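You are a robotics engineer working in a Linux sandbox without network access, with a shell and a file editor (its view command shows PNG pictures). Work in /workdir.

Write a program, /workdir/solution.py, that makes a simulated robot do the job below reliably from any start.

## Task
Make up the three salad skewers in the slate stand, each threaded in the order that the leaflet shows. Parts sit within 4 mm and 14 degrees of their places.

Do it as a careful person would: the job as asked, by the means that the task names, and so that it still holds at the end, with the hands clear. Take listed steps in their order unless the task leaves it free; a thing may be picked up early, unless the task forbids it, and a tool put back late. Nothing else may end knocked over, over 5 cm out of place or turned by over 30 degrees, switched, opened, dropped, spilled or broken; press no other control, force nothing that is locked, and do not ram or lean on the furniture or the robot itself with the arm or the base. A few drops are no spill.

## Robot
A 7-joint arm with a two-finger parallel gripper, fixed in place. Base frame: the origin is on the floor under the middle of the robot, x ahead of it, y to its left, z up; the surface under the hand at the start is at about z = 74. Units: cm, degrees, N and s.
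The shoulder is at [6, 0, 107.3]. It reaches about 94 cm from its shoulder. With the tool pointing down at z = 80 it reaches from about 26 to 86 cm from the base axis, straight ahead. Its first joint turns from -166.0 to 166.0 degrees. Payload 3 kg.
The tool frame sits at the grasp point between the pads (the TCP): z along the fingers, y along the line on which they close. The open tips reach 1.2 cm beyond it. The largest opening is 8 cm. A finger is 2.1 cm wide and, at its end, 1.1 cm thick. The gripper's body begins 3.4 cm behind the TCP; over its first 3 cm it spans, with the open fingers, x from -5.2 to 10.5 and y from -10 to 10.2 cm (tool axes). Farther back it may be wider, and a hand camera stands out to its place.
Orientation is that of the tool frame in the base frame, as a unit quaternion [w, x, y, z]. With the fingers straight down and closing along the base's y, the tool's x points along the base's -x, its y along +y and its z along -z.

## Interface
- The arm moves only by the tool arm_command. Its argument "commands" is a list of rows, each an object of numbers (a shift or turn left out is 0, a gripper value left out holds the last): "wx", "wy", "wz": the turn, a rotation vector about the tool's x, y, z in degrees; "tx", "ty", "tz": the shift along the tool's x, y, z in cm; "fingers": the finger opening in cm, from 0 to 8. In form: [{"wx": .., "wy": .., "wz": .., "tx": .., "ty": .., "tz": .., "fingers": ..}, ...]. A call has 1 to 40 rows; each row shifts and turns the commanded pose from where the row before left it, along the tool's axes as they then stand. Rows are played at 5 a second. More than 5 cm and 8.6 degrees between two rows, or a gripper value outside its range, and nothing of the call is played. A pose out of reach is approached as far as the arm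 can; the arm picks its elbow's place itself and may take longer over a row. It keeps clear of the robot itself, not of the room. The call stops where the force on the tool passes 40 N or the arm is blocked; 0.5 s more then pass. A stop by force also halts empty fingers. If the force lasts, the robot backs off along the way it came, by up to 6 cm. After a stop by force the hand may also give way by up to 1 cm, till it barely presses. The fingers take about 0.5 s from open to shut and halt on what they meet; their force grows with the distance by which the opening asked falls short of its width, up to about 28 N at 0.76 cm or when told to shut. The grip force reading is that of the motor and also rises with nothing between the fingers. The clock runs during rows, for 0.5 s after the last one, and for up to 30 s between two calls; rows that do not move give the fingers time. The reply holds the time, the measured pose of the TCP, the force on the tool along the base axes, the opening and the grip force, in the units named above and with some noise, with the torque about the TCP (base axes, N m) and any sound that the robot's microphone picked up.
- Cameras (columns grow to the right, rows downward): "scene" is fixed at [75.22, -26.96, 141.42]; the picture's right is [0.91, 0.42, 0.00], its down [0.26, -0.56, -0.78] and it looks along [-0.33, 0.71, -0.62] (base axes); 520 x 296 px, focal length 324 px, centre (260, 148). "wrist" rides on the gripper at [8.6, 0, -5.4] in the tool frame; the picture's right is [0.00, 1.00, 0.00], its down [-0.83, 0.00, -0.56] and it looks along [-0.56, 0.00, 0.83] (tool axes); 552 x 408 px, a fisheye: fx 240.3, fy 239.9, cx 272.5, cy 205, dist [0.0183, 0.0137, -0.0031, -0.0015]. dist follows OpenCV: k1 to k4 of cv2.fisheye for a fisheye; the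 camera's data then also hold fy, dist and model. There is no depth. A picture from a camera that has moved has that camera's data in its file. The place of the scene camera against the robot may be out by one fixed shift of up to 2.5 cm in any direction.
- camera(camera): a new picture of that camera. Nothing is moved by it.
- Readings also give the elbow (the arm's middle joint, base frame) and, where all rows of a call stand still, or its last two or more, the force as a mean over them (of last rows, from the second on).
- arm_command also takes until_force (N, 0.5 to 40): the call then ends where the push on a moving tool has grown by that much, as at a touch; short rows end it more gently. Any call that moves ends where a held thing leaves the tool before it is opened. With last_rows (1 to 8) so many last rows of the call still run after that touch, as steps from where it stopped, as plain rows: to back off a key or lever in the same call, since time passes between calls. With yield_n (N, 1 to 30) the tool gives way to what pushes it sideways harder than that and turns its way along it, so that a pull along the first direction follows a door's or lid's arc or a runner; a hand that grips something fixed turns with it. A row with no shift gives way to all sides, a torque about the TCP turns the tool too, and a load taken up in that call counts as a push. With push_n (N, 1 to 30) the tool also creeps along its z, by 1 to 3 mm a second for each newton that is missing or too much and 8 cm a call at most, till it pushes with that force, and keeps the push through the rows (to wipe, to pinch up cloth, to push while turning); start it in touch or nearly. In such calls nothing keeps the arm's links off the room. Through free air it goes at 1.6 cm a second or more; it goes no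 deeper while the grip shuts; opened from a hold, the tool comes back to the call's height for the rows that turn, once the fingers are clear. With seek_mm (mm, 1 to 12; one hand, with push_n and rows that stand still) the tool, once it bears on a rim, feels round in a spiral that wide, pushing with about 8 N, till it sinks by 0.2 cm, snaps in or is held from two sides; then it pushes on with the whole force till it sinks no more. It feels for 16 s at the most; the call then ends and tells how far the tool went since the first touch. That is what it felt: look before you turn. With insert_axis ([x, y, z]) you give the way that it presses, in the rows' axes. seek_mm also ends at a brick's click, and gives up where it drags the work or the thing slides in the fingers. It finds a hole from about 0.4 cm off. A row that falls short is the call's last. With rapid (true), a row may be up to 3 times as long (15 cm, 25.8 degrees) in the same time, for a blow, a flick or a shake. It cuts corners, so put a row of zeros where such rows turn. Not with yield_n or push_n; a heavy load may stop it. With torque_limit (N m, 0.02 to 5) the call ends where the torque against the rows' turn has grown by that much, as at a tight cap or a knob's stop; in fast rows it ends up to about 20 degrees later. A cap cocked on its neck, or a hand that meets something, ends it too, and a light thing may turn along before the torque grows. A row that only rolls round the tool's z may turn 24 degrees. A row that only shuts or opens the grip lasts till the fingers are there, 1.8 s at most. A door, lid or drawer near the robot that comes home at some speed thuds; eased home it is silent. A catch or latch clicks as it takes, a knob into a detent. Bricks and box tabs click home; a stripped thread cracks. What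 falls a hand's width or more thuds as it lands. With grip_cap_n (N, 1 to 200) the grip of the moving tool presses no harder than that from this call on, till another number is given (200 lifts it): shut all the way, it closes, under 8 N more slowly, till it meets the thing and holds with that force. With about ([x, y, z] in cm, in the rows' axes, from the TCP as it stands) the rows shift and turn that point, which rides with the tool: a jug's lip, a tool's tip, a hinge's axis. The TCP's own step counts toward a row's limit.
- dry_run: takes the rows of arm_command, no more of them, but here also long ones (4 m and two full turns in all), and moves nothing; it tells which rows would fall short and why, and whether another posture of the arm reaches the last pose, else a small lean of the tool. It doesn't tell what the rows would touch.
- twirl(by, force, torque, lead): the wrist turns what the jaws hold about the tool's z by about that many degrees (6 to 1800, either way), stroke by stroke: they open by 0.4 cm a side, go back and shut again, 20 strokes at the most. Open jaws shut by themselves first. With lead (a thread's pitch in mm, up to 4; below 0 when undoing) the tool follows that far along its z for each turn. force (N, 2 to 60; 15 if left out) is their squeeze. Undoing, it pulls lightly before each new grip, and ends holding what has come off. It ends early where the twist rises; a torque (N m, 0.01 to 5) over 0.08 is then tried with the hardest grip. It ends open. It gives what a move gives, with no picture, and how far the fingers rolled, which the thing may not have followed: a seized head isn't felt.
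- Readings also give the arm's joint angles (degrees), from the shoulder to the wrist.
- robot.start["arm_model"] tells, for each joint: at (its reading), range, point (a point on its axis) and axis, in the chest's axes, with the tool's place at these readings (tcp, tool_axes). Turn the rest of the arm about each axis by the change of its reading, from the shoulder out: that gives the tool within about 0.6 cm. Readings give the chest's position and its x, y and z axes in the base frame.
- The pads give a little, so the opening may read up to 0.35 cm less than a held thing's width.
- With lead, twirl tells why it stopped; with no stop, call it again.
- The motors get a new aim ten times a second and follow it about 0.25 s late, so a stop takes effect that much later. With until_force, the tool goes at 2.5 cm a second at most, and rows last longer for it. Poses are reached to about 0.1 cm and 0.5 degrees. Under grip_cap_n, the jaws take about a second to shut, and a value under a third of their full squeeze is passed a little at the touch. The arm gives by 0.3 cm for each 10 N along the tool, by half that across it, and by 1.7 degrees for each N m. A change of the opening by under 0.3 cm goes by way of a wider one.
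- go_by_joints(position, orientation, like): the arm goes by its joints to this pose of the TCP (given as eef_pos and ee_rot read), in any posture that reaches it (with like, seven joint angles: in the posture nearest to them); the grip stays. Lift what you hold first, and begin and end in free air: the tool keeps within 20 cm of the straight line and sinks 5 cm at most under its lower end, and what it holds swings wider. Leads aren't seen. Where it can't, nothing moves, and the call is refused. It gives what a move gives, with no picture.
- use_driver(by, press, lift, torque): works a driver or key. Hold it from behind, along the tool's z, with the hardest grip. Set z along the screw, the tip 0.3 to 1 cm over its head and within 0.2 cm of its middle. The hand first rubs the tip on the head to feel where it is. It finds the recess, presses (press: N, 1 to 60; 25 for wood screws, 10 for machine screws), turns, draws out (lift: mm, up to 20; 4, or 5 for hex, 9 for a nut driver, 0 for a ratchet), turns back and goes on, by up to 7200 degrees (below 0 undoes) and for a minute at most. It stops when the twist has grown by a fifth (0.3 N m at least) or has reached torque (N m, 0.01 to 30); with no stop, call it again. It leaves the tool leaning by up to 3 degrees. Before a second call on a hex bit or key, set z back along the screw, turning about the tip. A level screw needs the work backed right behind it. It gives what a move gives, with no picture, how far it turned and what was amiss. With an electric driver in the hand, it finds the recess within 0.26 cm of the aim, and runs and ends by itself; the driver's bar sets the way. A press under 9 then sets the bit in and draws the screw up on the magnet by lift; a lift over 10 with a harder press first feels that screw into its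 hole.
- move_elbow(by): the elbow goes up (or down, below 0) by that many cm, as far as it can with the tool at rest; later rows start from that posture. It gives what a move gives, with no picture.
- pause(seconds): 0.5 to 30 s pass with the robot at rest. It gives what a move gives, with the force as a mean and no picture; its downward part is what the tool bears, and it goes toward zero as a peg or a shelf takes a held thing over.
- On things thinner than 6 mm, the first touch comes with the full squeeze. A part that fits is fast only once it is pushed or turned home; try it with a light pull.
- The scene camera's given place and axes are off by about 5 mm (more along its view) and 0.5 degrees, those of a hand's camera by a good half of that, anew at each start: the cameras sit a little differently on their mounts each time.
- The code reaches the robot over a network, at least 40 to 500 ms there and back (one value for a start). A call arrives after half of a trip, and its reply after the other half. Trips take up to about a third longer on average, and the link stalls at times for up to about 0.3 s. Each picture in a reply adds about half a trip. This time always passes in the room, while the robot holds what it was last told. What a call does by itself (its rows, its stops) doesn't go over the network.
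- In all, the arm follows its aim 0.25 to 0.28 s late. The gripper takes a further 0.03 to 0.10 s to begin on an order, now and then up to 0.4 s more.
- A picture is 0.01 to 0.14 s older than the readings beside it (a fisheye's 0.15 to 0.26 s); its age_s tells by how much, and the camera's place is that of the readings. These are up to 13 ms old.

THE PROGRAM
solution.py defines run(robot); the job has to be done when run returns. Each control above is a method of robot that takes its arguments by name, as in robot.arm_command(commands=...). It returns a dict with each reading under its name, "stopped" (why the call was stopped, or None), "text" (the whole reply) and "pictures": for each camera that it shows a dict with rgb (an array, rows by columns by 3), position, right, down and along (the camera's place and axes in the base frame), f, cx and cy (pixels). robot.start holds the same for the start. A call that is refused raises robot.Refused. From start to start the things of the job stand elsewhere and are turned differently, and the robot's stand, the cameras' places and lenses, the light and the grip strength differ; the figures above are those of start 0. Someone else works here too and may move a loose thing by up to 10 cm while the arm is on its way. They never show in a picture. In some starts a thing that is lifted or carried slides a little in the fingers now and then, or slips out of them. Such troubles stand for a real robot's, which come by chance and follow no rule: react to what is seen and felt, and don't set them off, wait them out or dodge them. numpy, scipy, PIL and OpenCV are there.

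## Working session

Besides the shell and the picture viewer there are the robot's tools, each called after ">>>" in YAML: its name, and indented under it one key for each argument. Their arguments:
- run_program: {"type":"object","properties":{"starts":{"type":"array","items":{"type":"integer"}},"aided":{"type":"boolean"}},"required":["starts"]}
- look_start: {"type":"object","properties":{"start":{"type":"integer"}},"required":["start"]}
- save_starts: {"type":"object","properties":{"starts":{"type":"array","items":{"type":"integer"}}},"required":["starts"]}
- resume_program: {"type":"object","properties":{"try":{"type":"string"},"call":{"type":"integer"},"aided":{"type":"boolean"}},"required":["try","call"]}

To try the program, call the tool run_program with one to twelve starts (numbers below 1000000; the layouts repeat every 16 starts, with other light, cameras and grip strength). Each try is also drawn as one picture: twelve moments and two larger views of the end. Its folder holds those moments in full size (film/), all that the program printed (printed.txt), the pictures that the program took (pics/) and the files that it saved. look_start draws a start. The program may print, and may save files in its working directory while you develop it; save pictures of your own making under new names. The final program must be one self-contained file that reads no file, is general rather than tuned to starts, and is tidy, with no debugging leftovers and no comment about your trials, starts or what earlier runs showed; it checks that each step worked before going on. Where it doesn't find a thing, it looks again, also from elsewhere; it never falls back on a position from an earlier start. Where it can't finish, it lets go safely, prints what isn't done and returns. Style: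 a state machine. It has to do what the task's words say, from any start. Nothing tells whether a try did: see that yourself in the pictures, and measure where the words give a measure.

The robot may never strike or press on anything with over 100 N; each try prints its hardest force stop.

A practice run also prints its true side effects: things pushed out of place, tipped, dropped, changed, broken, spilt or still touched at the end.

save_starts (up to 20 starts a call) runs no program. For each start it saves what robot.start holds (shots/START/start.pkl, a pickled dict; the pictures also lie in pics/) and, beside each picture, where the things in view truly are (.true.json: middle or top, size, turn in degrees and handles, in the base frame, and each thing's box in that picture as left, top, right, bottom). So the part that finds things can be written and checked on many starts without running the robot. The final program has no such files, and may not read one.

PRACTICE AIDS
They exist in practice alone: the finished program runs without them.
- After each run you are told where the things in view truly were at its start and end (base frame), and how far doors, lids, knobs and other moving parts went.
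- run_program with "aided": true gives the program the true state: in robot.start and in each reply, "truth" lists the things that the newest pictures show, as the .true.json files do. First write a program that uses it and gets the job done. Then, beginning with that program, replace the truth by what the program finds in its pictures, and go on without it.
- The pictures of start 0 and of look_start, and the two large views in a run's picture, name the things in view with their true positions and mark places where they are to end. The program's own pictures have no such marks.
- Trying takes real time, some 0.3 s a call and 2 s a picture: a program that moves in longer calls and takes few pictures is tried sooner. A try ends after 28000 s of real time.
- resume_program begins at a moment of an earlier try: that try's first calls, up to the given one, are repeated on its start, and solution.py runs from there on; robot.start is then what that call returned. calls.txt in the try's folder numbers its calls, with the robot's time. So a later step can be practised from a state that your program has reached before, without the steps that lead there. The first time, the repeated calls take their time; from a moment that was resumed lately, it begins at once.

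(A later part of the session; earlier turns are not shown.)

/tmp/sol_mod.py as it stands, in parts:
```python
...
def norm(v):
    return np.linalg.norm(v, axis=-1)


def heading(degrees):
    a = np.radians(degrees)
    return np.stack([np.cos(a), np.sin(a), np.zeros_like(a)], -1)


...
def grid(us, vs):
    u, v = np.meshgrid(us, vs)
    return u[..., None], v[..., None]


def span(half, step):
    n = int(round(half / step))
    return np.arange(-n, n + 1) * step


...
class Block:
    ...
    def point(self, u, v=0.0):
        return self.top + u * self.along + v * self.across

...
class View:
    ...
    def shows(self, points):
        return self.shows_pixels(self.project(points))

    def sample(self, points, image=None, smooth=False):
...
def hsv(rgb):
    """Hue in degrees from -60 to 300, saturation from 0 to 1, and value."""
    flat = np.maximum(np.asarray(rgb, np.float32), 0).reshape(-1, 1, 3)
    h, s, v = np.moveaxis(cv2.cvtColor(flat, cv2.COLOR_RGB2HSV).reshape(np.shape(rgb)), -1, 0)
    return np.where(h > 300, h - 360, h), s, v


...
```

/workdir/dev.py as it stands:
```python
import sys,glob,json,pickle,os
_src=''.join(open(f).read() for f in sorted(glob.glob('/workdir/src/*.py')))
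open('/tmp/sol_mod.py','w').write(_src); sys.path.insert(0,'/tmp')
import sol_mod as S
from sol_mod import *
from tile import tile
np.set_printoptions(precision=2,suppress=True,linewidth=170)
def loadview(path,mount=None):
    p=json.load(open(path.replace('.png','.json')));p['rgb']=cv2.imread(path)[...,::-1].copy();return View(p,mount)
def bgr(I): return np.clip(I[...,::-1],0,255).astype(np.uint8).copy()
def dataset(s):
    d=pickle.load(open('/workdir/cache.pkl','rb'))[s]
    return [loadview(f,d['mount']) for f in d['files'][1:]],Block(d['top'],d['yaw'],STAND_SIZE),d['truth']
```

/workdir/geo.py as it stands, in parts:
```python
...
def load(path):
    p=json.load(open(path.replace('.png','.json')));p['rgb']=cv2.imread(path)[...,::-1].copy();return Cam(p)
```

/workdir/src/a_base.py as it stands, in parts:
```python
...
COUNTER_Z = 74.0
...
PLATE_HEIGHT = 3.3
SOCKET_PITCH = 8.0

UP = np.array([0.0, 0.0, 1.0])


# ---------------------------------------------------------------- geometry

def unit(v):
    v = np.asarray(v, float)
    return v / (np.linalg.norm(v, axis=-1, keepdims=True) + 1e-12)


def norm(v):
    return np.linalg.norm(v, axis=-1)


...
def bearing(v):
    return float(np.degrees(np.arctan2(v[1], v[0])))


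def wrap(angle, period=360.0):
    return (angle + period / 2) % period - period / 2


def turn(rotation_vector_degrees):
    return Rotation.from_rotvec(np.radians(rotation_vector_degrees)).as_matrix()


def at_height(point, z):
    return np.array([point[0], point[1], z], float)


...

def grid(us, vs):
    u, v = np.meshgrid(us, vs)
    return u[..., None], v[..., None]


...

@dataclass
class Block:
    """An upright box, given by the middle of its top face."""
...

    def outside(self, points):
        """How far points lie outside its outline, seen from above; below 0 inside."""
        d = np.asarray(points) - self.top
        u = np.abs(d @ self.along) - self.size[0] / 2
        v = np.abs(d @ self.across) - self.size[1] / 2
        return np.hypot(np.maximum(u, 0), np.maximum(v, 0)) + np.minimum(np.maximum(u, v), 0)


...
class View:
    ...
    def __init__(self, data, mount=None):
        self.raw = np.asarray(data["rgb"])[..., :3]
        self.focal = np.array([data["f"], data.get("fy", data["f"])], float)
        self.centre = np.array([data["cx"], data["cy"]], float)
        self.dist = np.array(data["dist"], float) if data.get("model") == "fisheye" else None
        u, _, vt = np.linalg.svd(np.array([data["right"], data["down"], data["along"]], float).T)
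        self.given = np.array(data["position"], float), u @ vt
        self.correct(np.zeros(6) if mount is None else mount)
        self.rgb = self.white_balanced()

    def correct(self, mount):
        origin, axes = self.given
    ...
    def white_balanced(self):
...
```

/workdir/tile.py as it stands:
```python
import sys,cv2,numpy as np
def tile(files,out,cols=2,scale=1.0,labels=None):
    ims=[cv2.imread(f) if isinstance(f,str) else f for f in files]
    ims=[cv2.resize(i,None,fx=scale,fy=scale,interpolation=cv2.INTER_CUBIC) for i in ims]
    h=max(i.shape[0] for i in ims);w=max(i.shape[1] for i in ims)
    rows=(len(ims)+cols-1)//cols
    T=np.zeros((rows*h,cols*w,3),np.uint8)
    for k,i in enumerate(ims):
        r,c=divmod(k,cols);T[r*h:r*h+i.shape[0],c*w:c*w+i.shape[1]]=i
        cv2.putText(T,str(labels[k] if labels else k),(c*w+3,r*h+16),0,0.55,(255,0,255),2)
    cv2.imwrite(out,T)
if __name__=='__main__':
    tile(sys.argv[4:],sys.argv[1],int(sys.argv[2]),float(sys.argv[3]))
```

View /workdir/v/leaflet.png

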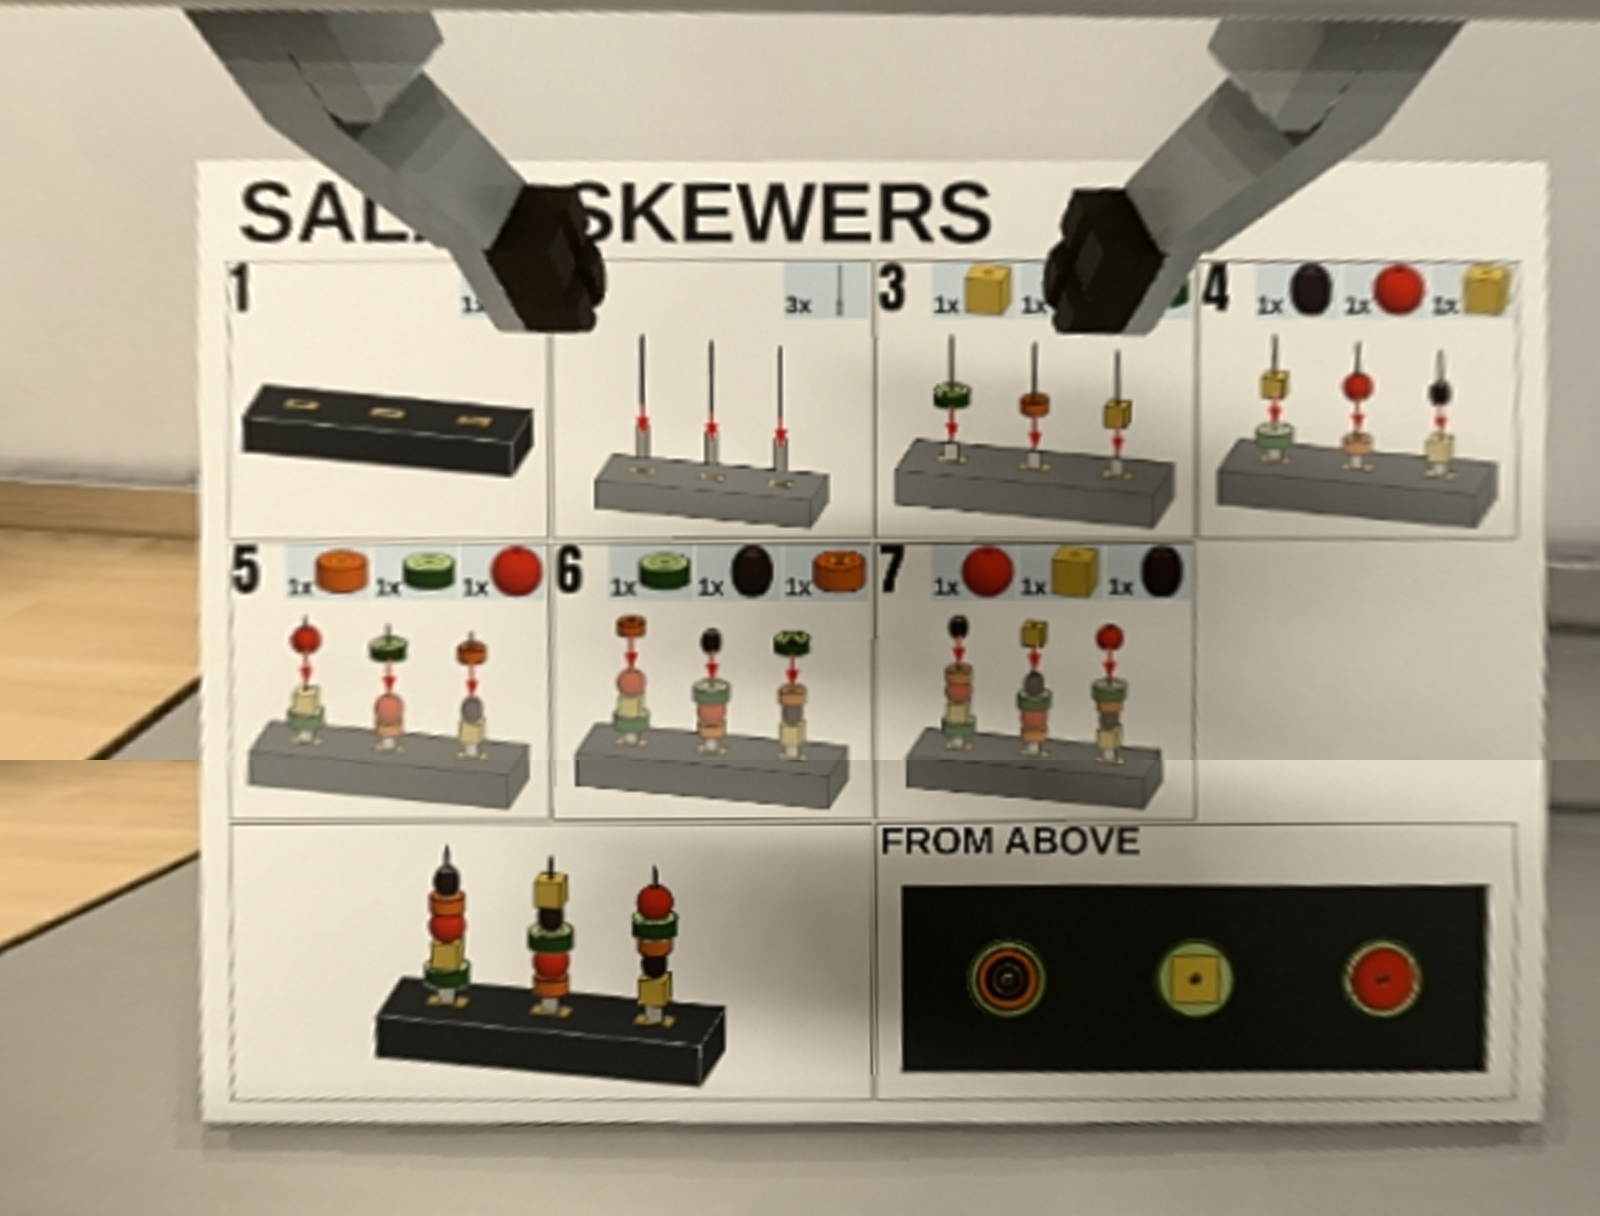

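```bash
cd /workdir; cat > t4.py <<'E'
from dev import *
from collections import defaultdict
acc=defaultdict(list)
for s in range(16):
    V,st,T=dataset(s)
    for t in T:
        if 'skewer' in t['name']: continue
        c=np.array(t['centre']); u,v=grid(span(.5,.25),span(.5,.25)); P=c+u*heading(0.)+v*heading(90.)
        for w in V[5:]:
            if w.shows(P).all() and norm(w.origin-c)<45: acc[t['name']].append(w.sample(P).reshape(-1,3))
    u,v=grid(span(11,1),np.array([-3,-2.,2,3]));P=st.point(u,v)
    for w in V[5:]:
        acc['slate'].append(w.sample(P)[w.shows(P)])
for k,a in acc.items():
    a=np.vstack(a);h,s_,v=hsv(a);q=[1,5,25,50,75,95,99]
    print(k,len(a)); print('  h',np.percentile(h,q));print('  s',np.percentile(s_,q));print('  v',np.percentile(v,q)); print('  r-b',np.percentile(a[:,0]-a[:,2],q),'r-g',np.percentile(a[:,0]-a[:,1],q))
E
python3 t4.py
python3 - <<'E'
import sys; sys.path.insert(0,'/workdir')
from dev import *
import os; os.chdir('/workdir')
fs=sorted(glob.glob('runs/007_start0/pics/*_wrist.png'))[1:]
ims=[]
for k in range(6):
    row=[]
    for j in (0,1,2,4):
        I=cv2.imread(fs[6*k+j]); y=215 if j==0 else 275
        c=I[y-55:y+55,272-60:272+60].astype(np.float32)
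        if k==5: c=255*(c/255)**0.55
        row.append(cv2.resize(c,None,fx=3,fy=3,interpolation=cv2.INTER_CUBIC))
    ims.append(np.hstack(row))
cv2.imwrite('v/held.png',np.vstack([ims[i] for i in (0,2,4,5)]).clip(0,255).astype(np.uint8))
E
```

```text
cucumber chunk 4725
  h [ 76.67  80.24  82.88  84.73  87.12  93.68 208.52]
  s [0.09 0.16 0.22 0.24 0.26 0.33 0.46]
  v [101.37 140.54 184.63 202.44 218.22 239.16 250.12]
  r-b [-12.15  15.73  25.61  28.57  30.92  34.79  37.93] r-g [-27.58 -25.59 -22.03 -19.75 -17.55 -14.27  -7.48]
cheese cube 6075
  h [43.2  44.47 45.65 46.56 47.5  49.27 61.04]
  s [0.15 0.38 0.45 0.5  0.57 0.78 0.88]
  v [ 79.86 109.41 167.6  201.01 216.53 237.35 245.63]
  r-b [  3.26  74.92  88.64  97.04 104.72 116.34 123.17] r-g [-1.08 14.45 19.04 21.51 24.29 27.55 29.53]
cherry tomato 4250
  h [ -0.41   2.35   5.51   7.73   9.86  12.16 194.97]
  s [0.06 0.51 0.7  0.82 0.9  0.96 0.99]
  v [ 31.69 129.64 161.29 179.83 197.8  224.65 238.59]
  r-b [ -4.44  96.68 127.44 141.51 153.66 170.82 189.32] r-g [ -3.15  92.05 113.11 122.56 131.72 146.65 159.61]
carrot chunk 6325
  h [20.74 22.61 25.53 27.17 29.08 31.89 33.9 ]
  s [0.44 0.57 0.71 0.8  0.86 0.94 1.  ]
  v [ 93.   139.8  188.34 205.1  218.94 238.35 245.37]
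  r-b [ 79.64 110.23 141.17 157.97 171.24 188.84 198.83] r-g [ 39.07  62.17  76.1   85.75  93.56 103.47 109.45]
black olive 6325
  h [-52.31 -32.36   9.84  22.89  32.07 262.38 293.04]
  s [0.03 0.06 0.17 0.36 0.53 0.74 0.86]
  v [  8.8   20.25  31.54  40.41  55.79 108.17 158.39]
  r-b [-11.67  -5.75   5.69  13.35  18.49  26.34  31.87] r-g [-3.6   0.28  5.68  8.99 11.41 14.41 16.46]
slate 13372
  h [ 75.23 159.39 198.79 206.65 211.76 217.96 223.12]
  s [0.01 0.03 0.08 0.12 0.16 0.23 0.28]
  v [ 42.72  48.9   60.56  68.78  78.03  94.7  106.67]
  r-b [-18.84 -15.98 -11.52  -8.46  -5.19  -1.28   1.23] r-g [-9.78 -8.22 -6.04 -4.64 -3.21 -1.32 -0.2 ]
```

View /workdir/v/held.png

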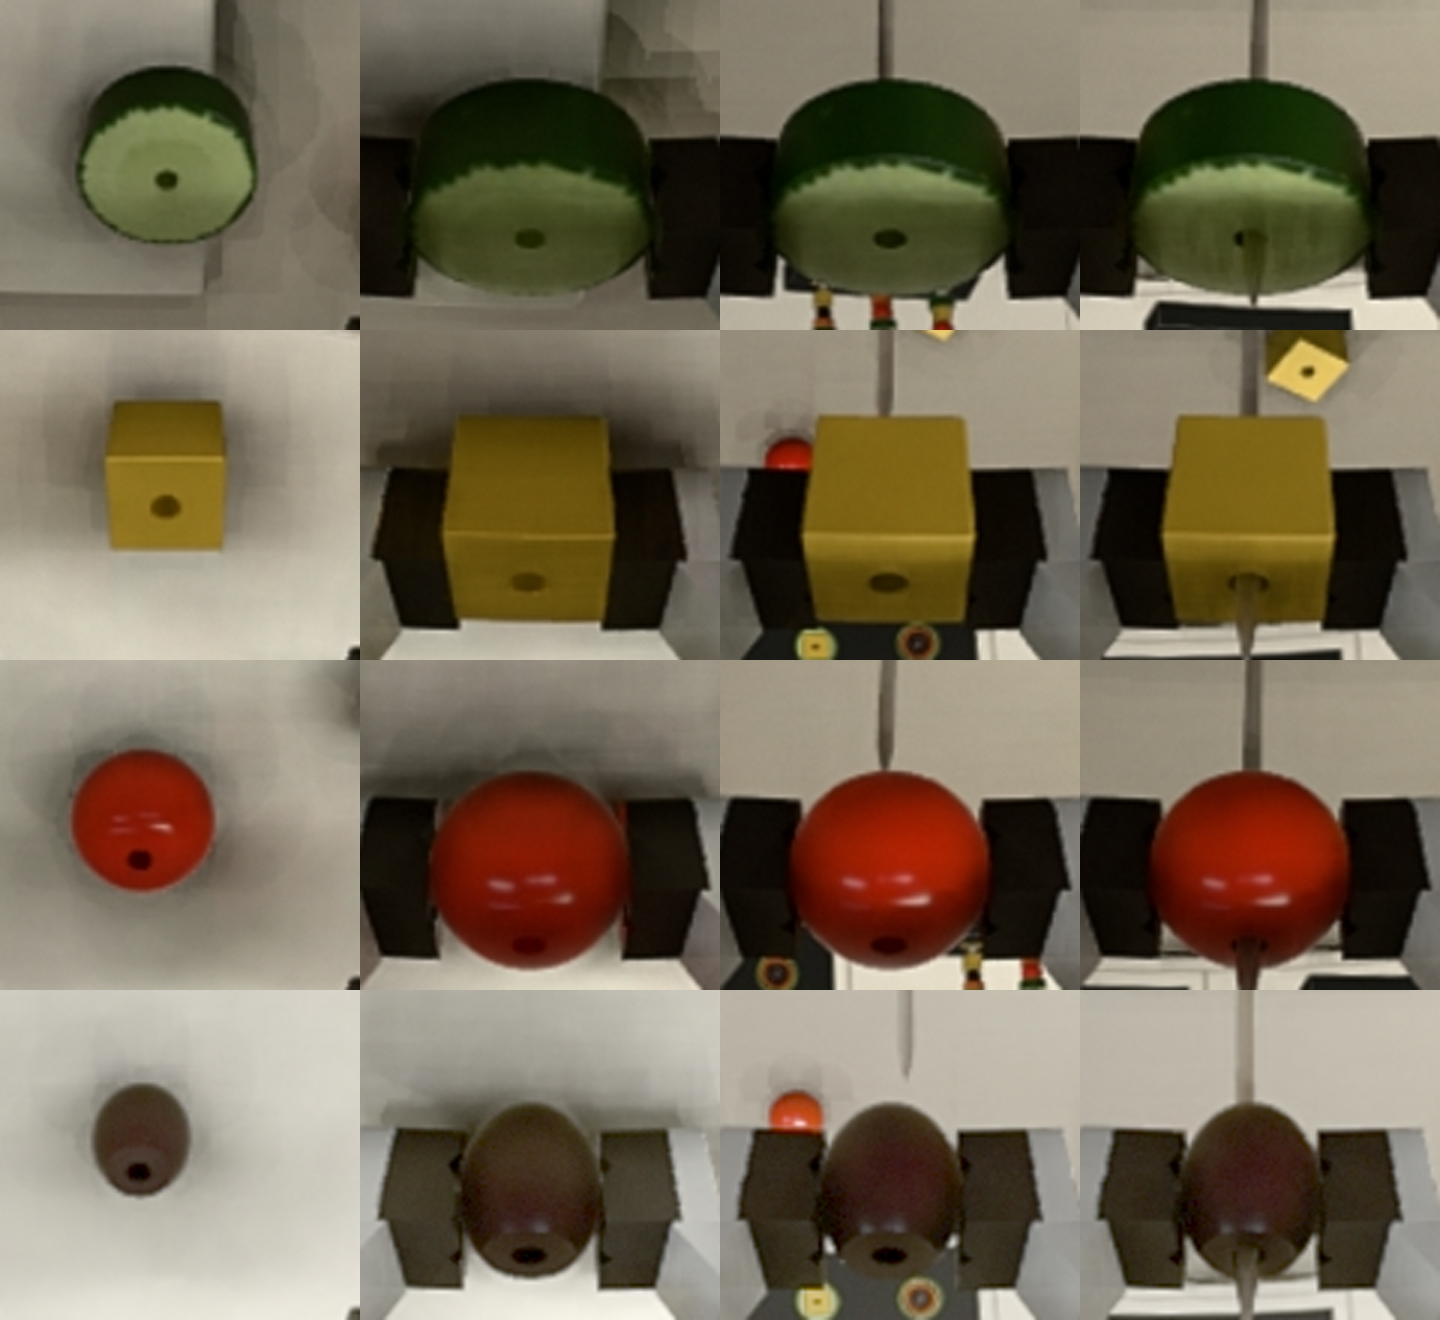

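```bash
cd /workdir; python3 - <<'E'
s=open('src/a_base.py').read()
s=s.replace('''SOCKET_PITCH = 8.0
''','''SOCKET_PITCH = 8.0
BOARD_SIZE = (29.7, 29.7, 1.2)
HOLDER_SIZE = (14.0, 6.0, 3.4)
HOLDER_PITCH = 4.5
LEAFLET_SIZE = (42.0, 30.0)
LEAFLET_LEAN = 30.0
PANEL_SIZE = (18.3, 5.8)            # the leaflet's black view from above
PANEL_PLACE = (10.0, -10.5)         # from the leaflet's middle
PANEL_Z = COUNTER_Z + 4.4
SKEWER_LENGTH = 15.0
HANDLE_TOP_Z = COUNTER_Z + 5.0      # of a skewer in the holder or in the stand
TIP_Z = COUNTER_Z + 16.0
ROD_RADIUS = 0.15
BORE_RADIUS = 0.225
''')
s=s.replace('''@dataclass
class Block:''','''def best_on_grid(score, guess, halves, steps, rounds=3):
    """The values with the highest score(values, fineness), on ever finer grids."""
    best, halves, steps = (np.array(v, float) for v in (guess, halves, steps))
    for k in range(rounds):
        tries = best + np.array(list(itertools.product(*map(span, halves, steps))))
        scores = np.concatenate([score(part, 3.0 ** -k) for part in np.array_split(tries, len(tries) // 2000 + 1)])
        best, halves, steps = tries[scores.argmax()], steps, steps / 3
    return best, scores.max()


@dataclass
class Solid:
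    """A box that is in the way of the hand or of the eye."""
    middle: np.ndarray
    axes: np.ndarray
    half: np.ndarray

    def distance(self, points):
        q = np.abs((points - self.middle) @ self.axes) - self.half
        return norm(np.maximum(q, 0)) + np.minimum(q.max(-1), 0)

    def hides(self, points, eye):
        start = (eye - self.middle) @ self.axes
        way = (points - eye) @ self.axes + 1e-9
        a, b = (-self.half - start) / way, (self.half - start) / way
        enter, leave = np.minimum(a, b).max(-1), np.maximum(a, b).min(-1)
        return (enter < leave) & (enter < 1) & (leave > 0)


@dataclass
class Block:''')
s=s.replace('''    def outside(self, points):''','''    def solid(self, margin=0.0):
        half = np.array(self.size) / 2
        return Solid(self.top - half[2] * UP, np.array([self.along, self.across, UP]).T, half + margin)

    def outside(self, points):''')
open('src/a_base.py','w').write(s)
E
cat > src/c_survey.py <<'E'


# ---------------------------------------------------------------- board, holder and leaflet

def find_rectangle(views, guess, yaw, leeway, size, lean=90.0, dark=False):
    """The middle, yaw and edge contrast (0 to 1) of a light or dark rectangle at the height of guess."""
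    half = np.array(size[:2]) / 2
    marks = np.linspace(-0.85, 0.85, 7)
    rim = np.array([[s, m] for s in (-1, 1) for m in marks] + [[m, s] for s in (-1, 1) for m in marks])
    outward = np.trunc(rim)
    greys = [view.rgb.mean(-1) for view in views]

    def score(poses, fineness):
        middle = np.c_[poses[:, :2], np.full(len(poses), guess[2])][:, None]
        right = heading(poses[:, 2])[:, None]
        up = heading(poses[:, 2] + 90)[:, None] * np.sin(np.radians(lean)) + UP * np.cos(np.radians(lean))
        inner, outer = (middle + flat[:, :1] * right + flat[:, 1:] * up
                        for flat in (rim * half + side * outward * max(0.8 * fineness, 0.2) for side in (-1, 1)))
        total, count = 0.0, 0.0
        for view, grey in zip(views, greys):
            seen = view.shows(inner)
            step = (view.sample(inner, grey) - view.sample(outer, grey)) * (-1 if dark else 1)
            total, count = total + seen * np.tanh(step / 30), count + seen
        return (total / np.maximum(count, 1)).mean(1)

    (x, y, yaw), contrast = best_on_grid(score, [*guess[:2], yaw], leeway, (1.0, 1.0, 55 / norm(half)))
    return np.array([x, y, guess[2]]), yaw, contrast


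def find_block(views, guess, yaw, leeway, size):
    top, yaw, contrast = find_rectangle(views, at_height(guess, COUNTER_Z + size[2]), yaw, leeway, size)
    return Block(top, yaw, size) if contrast > 0.4 else None


def find_leaflet(views, guess, yaw):
    """The leaflet and the room behind it, found by its black panel."""
    panel, yaw, contrast = find_rectangle(views, at_height(guess, PANEL_Z), yaw, (13, 13, 30), PANEL_SIZE,
                                          LEAFLET_LEAN, dark=True)
    if contrast < 0.6:
        return None
    right = heading(yaw)
    up = turn(-LEAFLET_LEAN * right) @ UP
    back = np.cross(up, right)
    middle = panel - PANEL_PLACE[0] * right - PANEL_PLACE[1] * up + 12 * back
    return Solid(middle, np.array([right, back, up]).T, np.array([LEAFLET_SIZE[0], 24, LEAFLET_SIZE[1]]) / 2)


# ---------------------------------------------------------------- pieces

@dataclass(frozen=True)
class Kind:
    shape: str
    radius: float
    height: float
    end_radius: float
    hues: tuple = None

    def tint(self, rgb):
        """How much a colour is that of this kind, from 0 to 1."""
        h, s, v = hsv(rgb)
        if self.hues is None:
            green = np.clip((rgb[..., 1] - rgb[..., 0]) / (v + 10) / 0.12, 0, 1)
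            vivid = np.clip((s * v - 30) / 15, 0, 1)
            return np.clip((85 - v) / 25, 0, 1) * (1 - green) * (1 - vivid)
        low, high, pale = self.hues
        inside = np.clip(np.minimum(h - low, high - h) / 3 + 0.5, 0, 1)
        return inside * np.clip((s - pale) / (0.6 * pale) + 0.5, 0, 1) * np.clip(s * v / 12 - 0.3, 0, 1)


KINDS = {
    "cucumber": Kind("disc", 1.7, 1.4, 1.7, (68, 150, 0.14)),
    "carrot": Kind("disc", 1.3, 1.3, 1.3, (17, 37, 0.42)),
    "cheese": Kind("cube", 1.0, 2.0, 1.0, (39, 58, 0.3)),
    "tomato": Kind("ball", 1.3, 2.3, 0.6, (-20, 16, 0.42)),
    "olive": Kind("ball", 0.95, 2.1, 0.5),
}


def spot_pieces(views, middle, yaw, half, board, screens, names=tuple(KINDS)):
    """Name, place and score of each piece that the views agree on, in a rectangle on the counter."""
    cell = 0.25
    u, v = grid(span(half[0], cell), span(half[1], cell))
    ground = at_height(middle, 0) + u * heading(yaw) + v * heading(yaw + 90)
    on_board = board.outside(ground) < 0
    tints = [np.stack([KINDS[name].tint(view.rgb) for name in names], -1).astype(np.float32) for view in views]
    scores = np.zeros(ground.shape[:2] + (len(names),))
    for floor, where in ((COUNTER_Z, ~on_board), (board.top[2], on_board)):
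        points = ground + (floor + 1.0) * UP
        total, count = 0.0, 0.0
        for view, tint in zip(views, tints):
            seen = view.shows(points) & (view.origin[2] - floor > 0.4 * norm(points - view.origin))
            for screen in screens:
                seen &= ~screen.hides(points, view.origin)
            total = total + seen[..., None] * view.sample(points, tint).reshape(scores.shape)
            count = count + seen[..., None]
        agreed = (total / np.maximum(count, 1)) ** 2 * (count >= min(2, len(views)))
        for k, name in enumerate(names):
            r = norm(np.dstack(grid(span(4, cell), span(4, cell)))) - KINDS[name].radius
            core, ring = r < -0.15, (r > 1.0) & (r < 1.8)
            scores[where, k] = cv2.filter2D(agreed[..., k], -1, core / core.sum() - ring / ring.sum())[where]
    found = []
    while scores.max() > 0.35:
        row, col, k = np.unravel_index(scores.argmax(), scores.shape)
        floor = board.top[2] if on_board[row, col] else COUNTER_Z
        found.append((names[k], ground[row, col] + (floor + 1.0) * UP, scores[row, col, k]))
        scores[norm(ground - ground[row, col]) < KINDS[names[k]].radius + 0.8] = 0
    return found
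E
cat > t5.py <<'E'
from dev import *
import time
for s in map(int,sys.argv[1:]) if len(sys.argv)>1 else range(16):
    V,st,T=dataset(s); t0=time.time()
    K=np.array([t['centre'] for t in T if 'skewer' in t['name']])
    top,yaw,c=find_rectangle([V[i] for i in (10,12,13,14)],at_height(st.point(33,4),75.2),st.yaw,(13,13,30),BOARD_SIZE); board=Block(top,yaw,BOARD_SIZE); d=top-st.top; t1=time.time()
    print(s,'board',np.r_[d@st.along,d@st.across,yaw-st.yaw,c],end=' ')
    top,yaw,c=find_rectangle(V[6:9],at_height(st.point(-23,5),77.4),st.yaw+90,(14,14,90),HOLDER_SIZE); holder=Block(top,yaw,HOLDER_SIZE); t2=time.time()
    print('holder',np.r_[(top-K.mean(0))[:2],wrap(yaw-bearing(K[2]-K[0]),180),c],end=' ')
    LV=[V[i] for i in (7,9,10,11)]
    top,yaw,c=find_rectangle(LV,at_height(st.point(10,30),PANEL_Z),st.yaw,(13,13,30),PANEL_SIZE,30,True); d=top-st.top; t3=time.time()
    print('leaf',np.r_[d@st.along,d@st.across,yaw-st.yaw,c])
    leaf=find_leaflet(LV,st.point(10,30),st.yaw); t4=time.time()
    F=spot_pieces(V[6:],st.point(15,13),st.yaw,(50,29),board,[st.solid(.3),holder.solid(.3),leaf]); t5=time.time()
    out=[]
    for n,p,sc in F:
        m=[norm((np.array(t['centre'])-p)[:2]) for t in T if n in t['name']]
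        out.append(f"{n[:3]}{sc:.2f}/{min(m):.1f}" if min(m)<1.5 else f"*{n[:3]}{sc:.2f}@{(p-st.top)@st.along:.0f},{(p-st.top)@st.across:.0f}")
    print('   ',len(F),[sum(f[0]==n for f in F) for n in KINDS],' '.join(out),np.diff([t0,t1,t2,t3,t4,t5]).round(1))
E
python3 t5.py
```

```text
0 board [32.92  4.55  0.    0.65] holder [ 0.05 -0.14  0.03  0.57] leaf [12.99 29.99  5.73  0.85]
    14 [3, 3, 3, 3, 2] che1.00/0.1 car0.99/0.2 car0.99/0.1 *tom0.98@13,18 cuc0.98/0.1 che0.97/0.2 cuc0.97/0.1 tom0.97/0.1 cuc0.95/0.2 tom0.94/0.2 che0.79/0.4 oli0.72/0.3 car0.64/0.3 oli0.59/0.1 [0.8 0.8 0.4 0.4 2.1]
1 board [33.    4.47  0.    0.57] holder [ 0.18 -0.11 -0.66  0.7 ] leaf [ 10.23  26.62 -12.1    0.8 ]
    15 [3, 3, 3, 3, 3] car1.00/0.2 che0.98/0.3 car0.98/0.2 car0.98/0.2 che0.98/0.2 tom0.97/0.3 cuc0.97/0.3 tom0.97/0.1 *tom0.96@19,-5 che0.95/0.0 oli0.92/0.2 oli0.92/0.3 cuc0.79/0.3 *cuc0.77@47,1 oli0.57/0.2 [0.8 0.8 0.5 0.4 2.1]
2 board [33.    4.63  0.    0.62] holder [ 0.01  0.1  -0.55  0.96] leaf [ 8.98 27.25 -8.91  0.78]
    15 [3, 3, 3, 3, 3] car1.00/0.2 che0.99/0.2 tom0.99/0.1 tom0.99/0.2 che0.98/0.1 che0.98/0.2 *tom0.98@38,23 car0.98/0.2 car0.97/0.2 cuc0.92/0.3 oli0.90/0.1 *cuc0.85@27,24 cuc0.75/0.1 oli0.60/0.1 oli0.50/0.2 [0.8 0.8 0.4 0.4 2. ]
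3 board [32.92  4.55  0.    0.48] holder [-0.13 -0.28  0.41  0.78] leaf [11.49 28.03 -0.64  0.92]
    15 [3, 3, 3, 3, 3] che0.99/0.2 che0.99/0.1 che0.99/0.1 *tom0.99@8,17 cuc0.97/0.1 tom0.97/0.1 cuc0.96/0.1 tom0.95/0.3 car0.95/0.1 car0.92/0.3 car0.77/0.3 cuc0.77/0.1 oli0.61/0.2 oli0.49/0.2 oli0.38/0.2 [0.8 0.7 0.4 0.4 2. ]
4 board [33.    4.47 -0.29  0.66] holder [ 0.31  0.05 -0.07  0.88] leaf [11.09 28.27  2.55  0.89]
    15 [3, 3, 3, 3, 3] car0.99/0.2 cuc0.99/0.2 *tom0.99@36,23 oli0.99/0.1 che0.99/0.1 che0.98/0.2 tom0.98/0.5 oli0.98/0.1 che0.98/0.1 car0.97/0.4 *cuc0.96@41,13 cuc0.96/0.3 tom0.93/0.2 car0.86/0.2 oli0.86/0.3 [1.  0.8 0.4 0.4 2. ]
5 board [33.01  0.39  0.    0.48] holder [-0.1  -0.09  0.16  0.74] leaf [  5.84  26.77 -14.64   0.78]
    14 [3, 3, 3, 3, 2] car0.99/0.1 car0.99/0.2 tom0.99/0.1 cuc0.98/0.2 *tom0.98@13,18 che0.98/0.2 cuc0.95/0.3 *cuc0.94@9,9 che0.88/0.3 car0.76/0.1 che0.70/0.3 oli0.62/0.1 oli0.60/0.1 tom0.55/0.7 [0.8 0.7 0.4 0.4 2. ]
6 board [31.74  4.    0.29  0.67] holder [-0.1  -0.01 -0.21  0.98] leaf [16.84 25.85  3.18  0.97]
    15 [3, 3, 3, 3, 3] che0.99/0.1 che0.99/0.2 car0.99/0.2 tom0.99/0.0 car0.98/0.0 *tom0.98@9,10 car0.97/0.3 cuc0.97/0.1 *cuc0.97@51,9 tom0.97/0.1 oli0.96/0.2 cuc0.95/0.1 che0.90/0.4 oli0.87/0.2 oli0.76/0.2 [0.8 0.7 0.4 0.4 1.9]
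7 board [37.78  2.99  0.29  0.52] holder [ 0.07 -0.01  0.72  0.93] leaf [ -3.57  22.69 -18.46   0.93]
    15 [3, 3, 3, 3, 3] cuc1.00/0.2 car1.00/0.2 car1.00/0.2 cuc0.99/0.2 che0.99/0.2 che0.99/0.3 car0.98/0.3 tom0.98/0.1 *cuc0.97@30,25 che0.97/0.2 *tom0.96@40,-14 tom0.95/0.1 oli0.88/0.1 oli0.85/0.2 oli0.70/0.1 [0.7 0.7 0.4 0.4 2. ]
8 board [32.06  4.94  0.87  0.63] holder [ 0.15 -0.03  0.37  0.6 ] leaf [14.32 27.88  1.91  0.97]
    15 [3, 3, 3, 3, 3] cuc1.00/0.1 che1.00/0.2 che1.00/0.1 cuc0.99/0.0 car0.99/0.1 tom0.99/0.2 car0.98/0.2 car0.98/0.0 tom0.98/0.0 che0.98/0.2 *tom0.98@37,13 oli0.97/0.1 oli0.94/0.1 *cuc0.88@48,18 oli0.66/0.1 [0.8 0.7 0.4 0.4 2. ]
9 board [32.84  4.63  0.    0.55] holder [-0.19 -0.18  0.59  0.96] leaf [11.26 30.    7.    0.88]
    16 [3, 3, 4, 3, 3] *tom0.99@43,22 che0.99/0.0 car0.99/0.1 tom0.99/0.2 cuc0.98/0.1 car0.97/0.2 che0.97/0.1 tom0.97/0.3 che0.96/0.0 *cuc0.93@47,3 car0.89/0.2 cuc0.89/0.2 oli0.89/0.1 oli0.88/0.0 oli0.66/0.2 *che0.37@52,20 [0.8 0.7 0.4 0.4 2. ]
10 board [34.65  3.29 -2.33  0.52] holder [ 0.21 -0.09  0.49  0.8 ] leaf [ 10.63  25.6  -10.19   0.94]
    16 [3, 3, 4, 3, 3] tom0.99/0.1 car0.99/0.1 che0.99/0.1 *tom0.99@23,5 car0.98/0.2 che0.98/0.1 che0.98/0.2 tom0.98/0.2 car0.98/0.2 cuc0.98/0.2 cuc0.98/0.2 *cuc0.97@42,12 oli0.76/0.1 oli0.76/0.2 *che0.62@45,19 oli0.55/0.1 [0.7 0.7 0.4 0.4 1.9]
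11 board [32.84  0.39  0.    0.5 ] holder [ 0.01 -0.13  0.45  0.65] leaf [ 0.73 20.73 -8.91  0.94]
    15 [3, 3, 3, 3, 3] che0.99/0.2 che0.99/0.2 tom0.98/0.1 car0.98/0.2 che0.98/0.1 oli0.97/0.1 cuc0.97/0.1 *tom0.96@28,-1 car0.95/0.2 oli0.95/0.1 tom0.95/0.1 cuc0.94/0.2 car0.85/0.2 *cuc0.72@35,-10 oli0.59/0.1 [0.7 0.7 0.4 0.4 2. ]
12 board [32.92  4.39  0.    0.49] holder [-0.18  0.01  0.3   0.97] leaf [12.9  28.8   7.    0.91]
    16 [3, 3, 4, 3, 3] car0.99/0.3 car0.98/0.2 cuc0.98/0.5 cuc0.98/0.3 *tom0.96@51,7 che0.96/0.1 tom0.96/0.2 cuc0.95/0.3 oli0.95/0.5 car0.95/0.3 oli0.94/0.2 tom0.92/0.1 che0.87/0.4 che0.87/0.6 oli0.49/0.1 *che0.36@35,19 [0.8 0.7 0.4 0.4 2. ]
13 board [32.92  4.71 -0.29  0.69] holder [ 0.11  0.01 -0.73  0.94] leaf [13.38 28.35  9.55  0.9 ]
    16 [3, 3, 4, 3, 3] car1.00/0.0 car1.00/0.2 che1.00/0.2 cuc1.00/0.2 *cuc0.99@50,11 che0.98/0.2 tom0.98/0.0 car0.97/0.1 *tom0.97@25,15 tom0.96/0.2 oli0.96/0.1 che0.94/0.2 cuc0.89/0.2 oli0.74/0.2 oli0.66/0.1 *che0.39@40,26 [0.8 0.7 0.4 0.4 2. ]
14 board [32.89  4.56  0.    0.59] holder [-0.02 -0.02  0.01  0.6 ] leaf [ 3.78 28.22  7.64  0.83]
    15 [3, 3, 3, 3, 3] car1.00/0.2 cuc0.99/0.1 che0.99/0.2 tom0.99/0.1 che0.99/0.2 che0.99/0.0 *tom0.98@34,19 car0.97/0.2 cuc0.97/0.1 tom0.96/0.2 oli0.96/0.1 *cuc0.89@48,-12 car0.85/0.1 oli0.80/0.2 oli0.66/0.3 [0.7 0.7 0.4 0.4 1.9]
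15 board [33.    4.47  0.    0.61] holder [ 0.03  0.08 -0.22  0.98] leaf [ 2.93 27.5  -7.64  0.85]
    17 [3, 3, 4, 4, 3] car0.99/0.1 che0.98/0.1 car0.96/0.3 tom0.94/0.3 che0.94/0.3 car0.93/0.2 cuc0.90/0.3 cuc0.86/0.4 che0.83/0.3 tom0.83/1.3 *cuc0.72@51,-5 oli0.67/0.3 oli0.61/0.2 tom0.57/1.0 oli0.53/0.3 *che0.48@48,23 *tom0.44@40,23 [0.8 0.7 0.4 0.4 2. ]
```

```bash
cd /workdir; cat > t6.py <<'E'
from dev import *
rows=[]
for s in (0,3,5,12):
    V,st,T=dataset(s)
    for t in T:
        if 'olive' not in t['name']: continue
        c=np.array(t['centre']); row=[]
        for w in V[6:]:
            u,v=grid(span(4,.08),span(4,.08)); P=c+u*st.along-v*st.across
            I=w.sample(P)*w.shows(P)[...,None]; row.append(np.hstack([bgr(I),np.repeat((KINDS['olive'].tint(I)*255).astype(np.uint8)[...,None],3,2)]))
        rows.append(np.hstack(row))
cv2.imwrite('v/o.png',np.vstack(rows))
E
python3 t6.py
```

```text
(no output)
```

View /workdir/v/o.png

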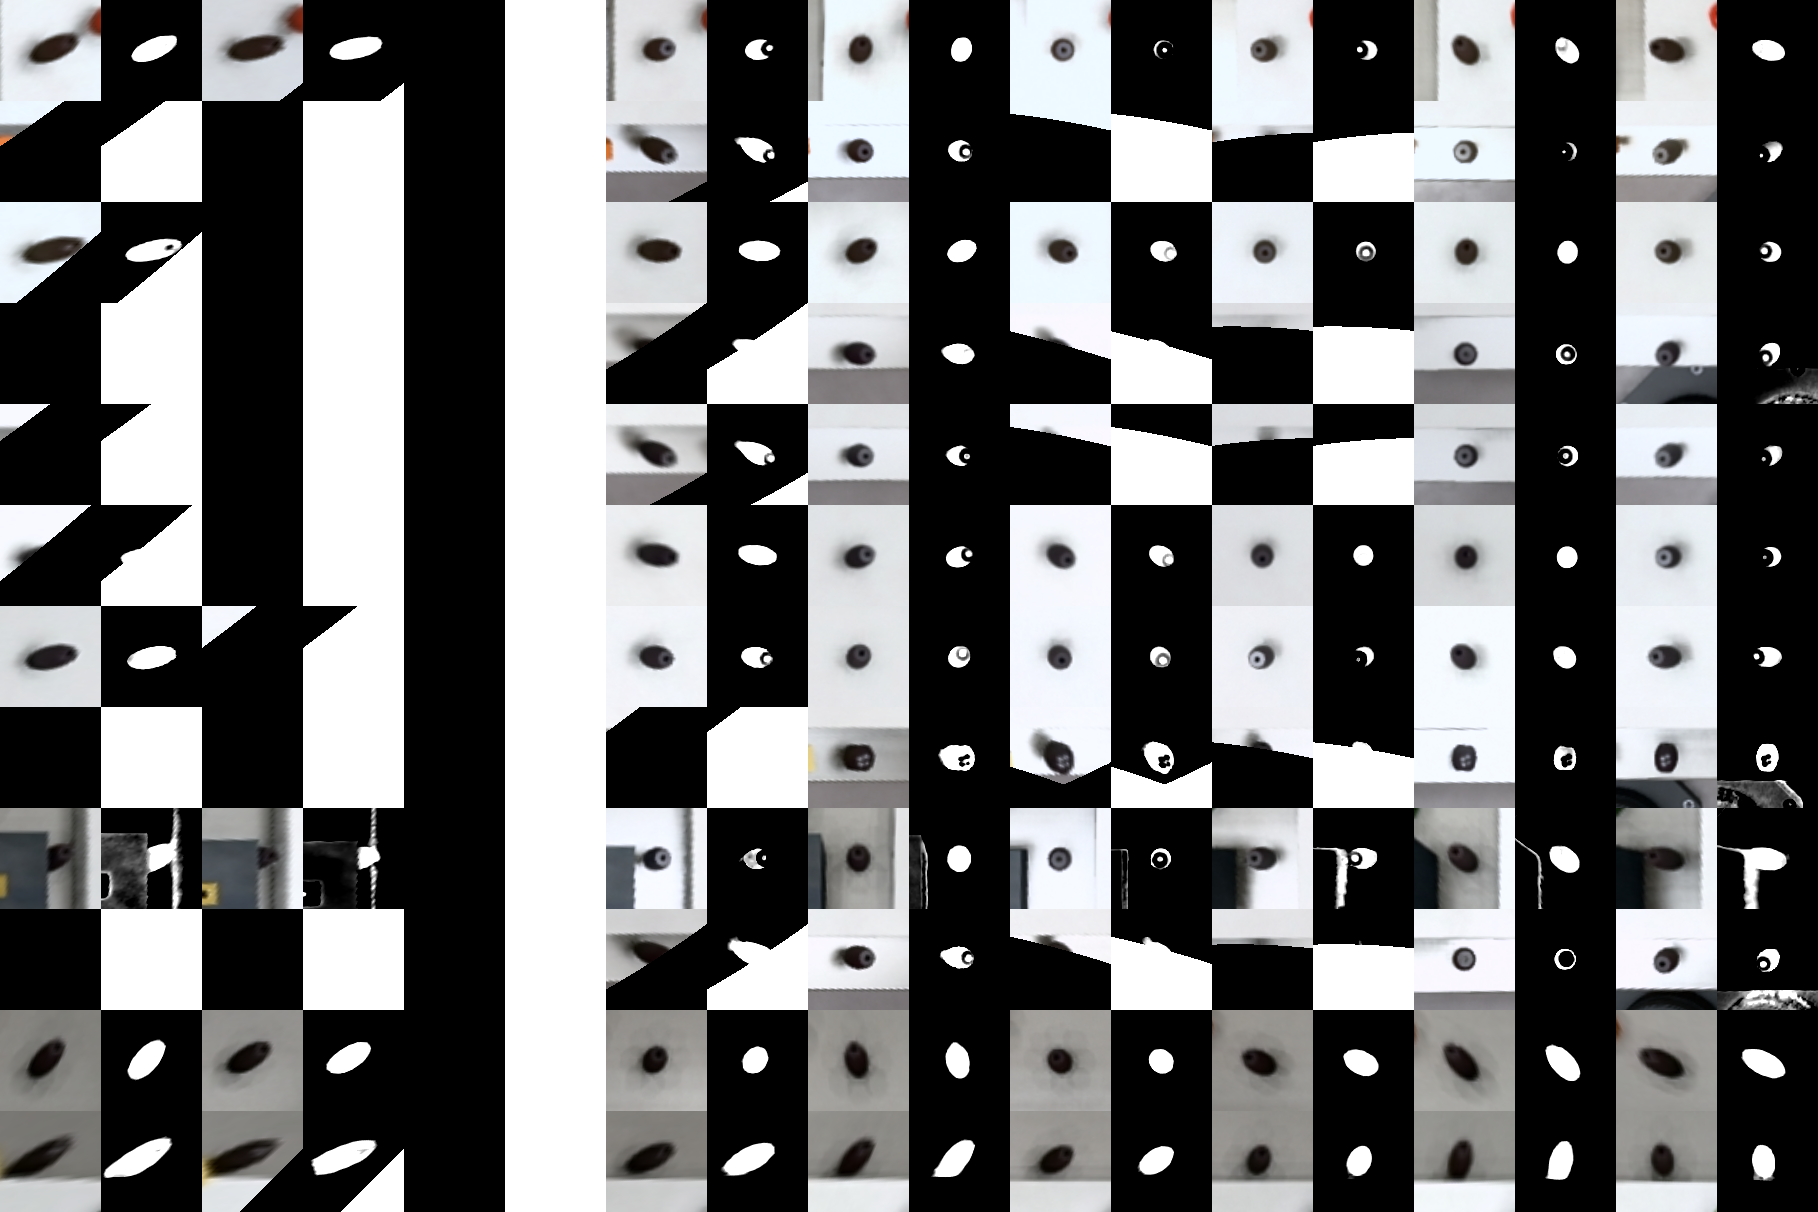

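```bash
cd /workdir; python3 - <<'E'
s=open('src/c_survey.py').read()
a=s.index('    def tint(self, rgb):'); b=s.index('KINDS = {')
s=s[:a]+'''    def tint(self, view):
        """How much each pixel has the colour of this kind, from 0 to 1."""
        h, s, v = view.hsv
        if self.hues is None:
            around = cv2.morphologyEx(v, cv2.MORPH_CLOSE, np.ones((71, 71), np.uint8))
            dark = np.maximum(ramp(v, 70, 50), ramp(v / (around + 1), 0.66, 0.5))
            green = ramp((view.rgb[..., 1] - view.rgb[..., 0]) / (v + 10), 0.02, 0.12)
            return dark * (1 - green) * ramp(s * v, 45, 30)
        low, high, pale = self.hues
        return ramp(np.minimum(h - low, high - h), -1.5, 1.5) * ramp(s, 0.7 * pale, 1.3 * pale) * ramp(s * v, 4, 15)


'''+s[b:]
s=s.replace("KINDS[name].tint(view.rgb)","KINDS[name].tint(view)")
s=s.replace("< KINDS[names[k]].radius + 0.8] = 0","< KINDS[names[k]].radius + 1.0] = 0").replace("scores.max() > 0.35","scores.max() > 0.4")
open('src/c_survey.py','w').write(s)
s=open('src/a_base.py').read()
s=s.replace("        self.rgb = self.white_balanced()\n","        self.rgb = self.white_balanced()\n        self.hsv = hsv(self.rgb)\n")
s=s.replace('''def grid(us, vs):''','''def ramp(x, none, full):
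    return np.clip((x - none) / (full - none), 0, 1)


def grid(us, vs):''')
open('src/a_base.py','w').write(s)
E
python3 t5.py | grep -v board | sed -E 's/ (car|che|tom|cuc)(0\.[7-9]|1\.0)[0-9]\/0\.[0-4]//g'; python3 - <<'E'
import pickle,json
st=pickle.load(open('/workdir/shots/0/start.pkl','rb'))
print({k:v for k,v in st.items() if k not in('pictures','text','truth')})
L=pickle.load(open('/workdir/runs/010_start4/log.pkl','rb'))
print(L[1][2]['text']); print(L[-1][2].keys()); print(L[-1][2]['pictures'])
E
grep -n "dry_run" -r /workdir/e*.py | head -3; grep -h -i "short\|reach" /workdir/runs/*/printed.txt | cut -c1-400 | head -8
```

```text
    17 [3, 3, 3, 3, 5] oli0.99/0.3 oli0.98/0.3 *tom0.98@13,18 oli0.81/0.3 car0.64/0.3 *oli0.49@20,27 *oli0.40@13,-2 [0.8 0.7 0.4 0.4 1.9]
    15 [3, 3, 3, 3, 3] oli0.98/0.2 oli0.98/0.3 *tom0.96@19,-5 oli0.84/0.2 *cuc0.77@47,1 [0.8 0.7 0.4 0.4 1.8]
    15 [3, 3, 3, 3, 3] *tom0.98@38,23 oli0.97/0.1 oli0.92/0.2 oli0.91/0.1 *cuc0.85@27,24 [0.8 0.7 0.4 0.4 1.8]
    15 [3, 3, 3, 3, 3] *tom0.99@8,17 oli0.96/0.1 oli0.95/0.2 oli0.90/0.2 [0.8 0.7 0.4 0.4 1.8]
    20 [3, 3, 3, 3, 8] oli0.99/0.3 *tom0.99@36,23 tom0.98/0.5 oli0.96/0.1 *cuc0.96@41,13 oli0.92/0.3 *oli0.55@13,25 *oli0.53@19,25 *oli0.51@17,25 *oli0.51@35,20 *oli0.43@28,-16 [0.8 0.7 0.4 0.4 1.8]
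    16 [3, 3, 3, 3, 4] *tom0.98@13,18 *cuc0.94@9,9 oli0.90/0.1 oli0.86/0.2 oli0.62/0.7 tom0.55/0.7 *oli0.44@43,20 [0.8 0.7 0.4 0.4 1.8]
    16 [3, 3, 3, 3, 4] *tom0.98@9,10 oli0.98/0.1 *cuc0.97@51,9 oli0.91/0.2 oli0.88/0.2 *oli0.57@-13,1 [0.8 0.8 0.4 0.4 1.8]
    15 [3, 3, 3, 3, 3] oli0.99/0.1 oli0.98/0.2 *cuc0.97@30,25 *tom0.96@40,-14 oli0.93/0.1 [0.8 0.8 0.4 0.4 1.8]
    18 [3, 3, 3, 3, 6] oli0.99/0.1 oli0.98/0.1 *tom0.98@37,13 oli0.90/0.1 *cuc0.88@48,18 *oli0.46@-13,1 *oli0.43@13,-3 *oli0.41@13,25 [0.8 0.7 0.4 0.4 1.8]
    15 [3, 3, 3, 3, 3] *tom0.99@43,22 oli0.99/0.1 oli0.98/0.0 *cuc0.93@47,3 oli0.92/0.2 [0.8 0.8 0.4 0.4 1.8]
    16 [3, 3, 4, 3, 3] *tom0.99@23,5 *cuc0.97@42,12 oli0.97/0.2 oli0.92/0.1 oli0.88/0.4 *che0.46@45,19 [0.8 0.8 0.4 0.4 1.8]
    15 [3, 3, 3, 3, 3] oli0.99/0.1 oli0.99/0.1 oli0.97/0.1 *tom0.96@28,-1 *cuc0.72@35,-10 [0.8 0.8 0.4 0.4 2.3]
    18 [3, 3, 3, 3, 6] cuc0.98/0.5 oli0.97/0.1 oli0.97/0.2 oli0.96/0.5 *tom0.96@51,7 che0.87/0.6 *oli0.44@14,26 *oli0.42@3,24 *oli0.40@27,-16 [1.1 1.  0.4 0.5 2.2]
    17 [3, 3, 3, 3, 5] *cuc0.99@50,11 oli0.99/0.1 oli0.98/0.2 oli0.98/0.1 *tom0.97@25,15 *oli0.45@44,21 *oli0.43@-14,10 [1.1 1.  0.5 0.5 2.1]
    16 [3, 3, 3, 3, 4] *tom0.98@34,19 oli0.97/0.2 oli0.97/0.1 *cuc0.89@48,-12 oli0.88/0.3 *oli0.43@7,25 [0.9 0.9 0.4 0.4 1.9]
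    15 [3, 3, 3, 3, 3] oli0.90/0.3 oli0.88/0.4 tom0.83/1.3 *cuc0.72@51,-5 oli0.69/0.3 tom0.48/1.0 [0.8 0.8 0.4 0.4 1.8]
{'stopped': None, 'clock': 0.0, 'eef_pos': [38.93, 37.84, 108.83], 'ee_rot': [0.0, 0.0, 1.0, 0.0], 'wrist_force': [0.0, -0.1, 0.3], 'torque': [0.05, -0.02, -0.01], 'finger_gap': 7.99, 'grip_force': 0.2, 'joint angles': [47.4, -8.6, 1.5, 125.8, 0.2, 62.8, 48.8], 'elbow': [8.33, 2.76, 140.0], 'chest position': [0.01, -0.02, 107.29], 'chest axes': [[1.0, 0.0, 0.0], [0.0, 1.0, 0.0], [0.0, 0.0, 1.0]], 'arm_model': {'at': [47.39, -8.58, 1.5, 125.81, 0.25, 62.76, 48.76], 'range': [[-164.0, 164.0], [-99.0, 99.0], [-164.0, 164.0], [6.0, 174.0], [-164.0, 164.0], [-33.0, 179.0], [-209.0, 119.0]], 'point': [[6.0, 0.0, 0.0], [6.0, 0.0, 0.0], [2.81, -3.47, 31.25], [8.17, 2.68, 32.48], [33.14, 31.22, 22.24], [33.14, 31.22, 22.24], [38.94, 37.83, 11.54]], 'axis': [[0.0, 0.0, 1.0], [-0.736, 0.677, 0.0], [-0.101, -0.1098, 0.9888], [-0.7533, 0.6577, -0.0039], [0.5861, 0.6686, -0.4577], [-0.752, 0.6592, -0.0001], [0.0001, 0.0, -1.0]], 'slides': [False, False, False, False, False, False, False], 'tcp': [38.94, 37.83, 1.54], 'tool_axes': [[-1.0, 0.0, -0.0001], [0.0, 1.0, 0.0], [0.0001, 0.0, -1.0]]}}
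clock: 2.3
eef_pos: [8.03, 50.4, 96.93]
ee_rot: [-0.001, -0.383, 0.924, -0.002]
wrist_force: [-0.9, 0.3, 0.6]
torque: [0.01, 0.03, 0.03]
finger_gap: 8.01
grip_force: 0.1
joint angles: [78.5, 0.6, 9.1, 134.0, 0.0, 45.5, 42.7]
elbow: [6.51, 8.54, 138.75]
joints allow a turn about the tool's z of: [70.0, -250.0]
chest position: [0.01, 0.01, 107.28]
chest axes: [[1.0, 0.0, 0.0], [0.0, 1.0, 0.0], [0.0, 0.0, 1.0]]
dict_keys(['stopped', 'text', 'taken', 'truth', 'pictures'])
{'wrist': {'position': array([ 44.64,  21.64, 106.96]), 'right': array([-0.7087,  0.7055,  0.0011]), 'down': array([0.6438, 0.6461, 0.4099]), 'along': array([ 0.2884,  0.2912, -0.9121]), 'f': 240.3, 'cx': 272.5, 'cy': 205.0, 'fy': 239.9, 'dist': array([ 0.0183,  0.0137, -0.0031, -0.0015]), 'model': 'fisheye', 'age_s': 0.176}}
```

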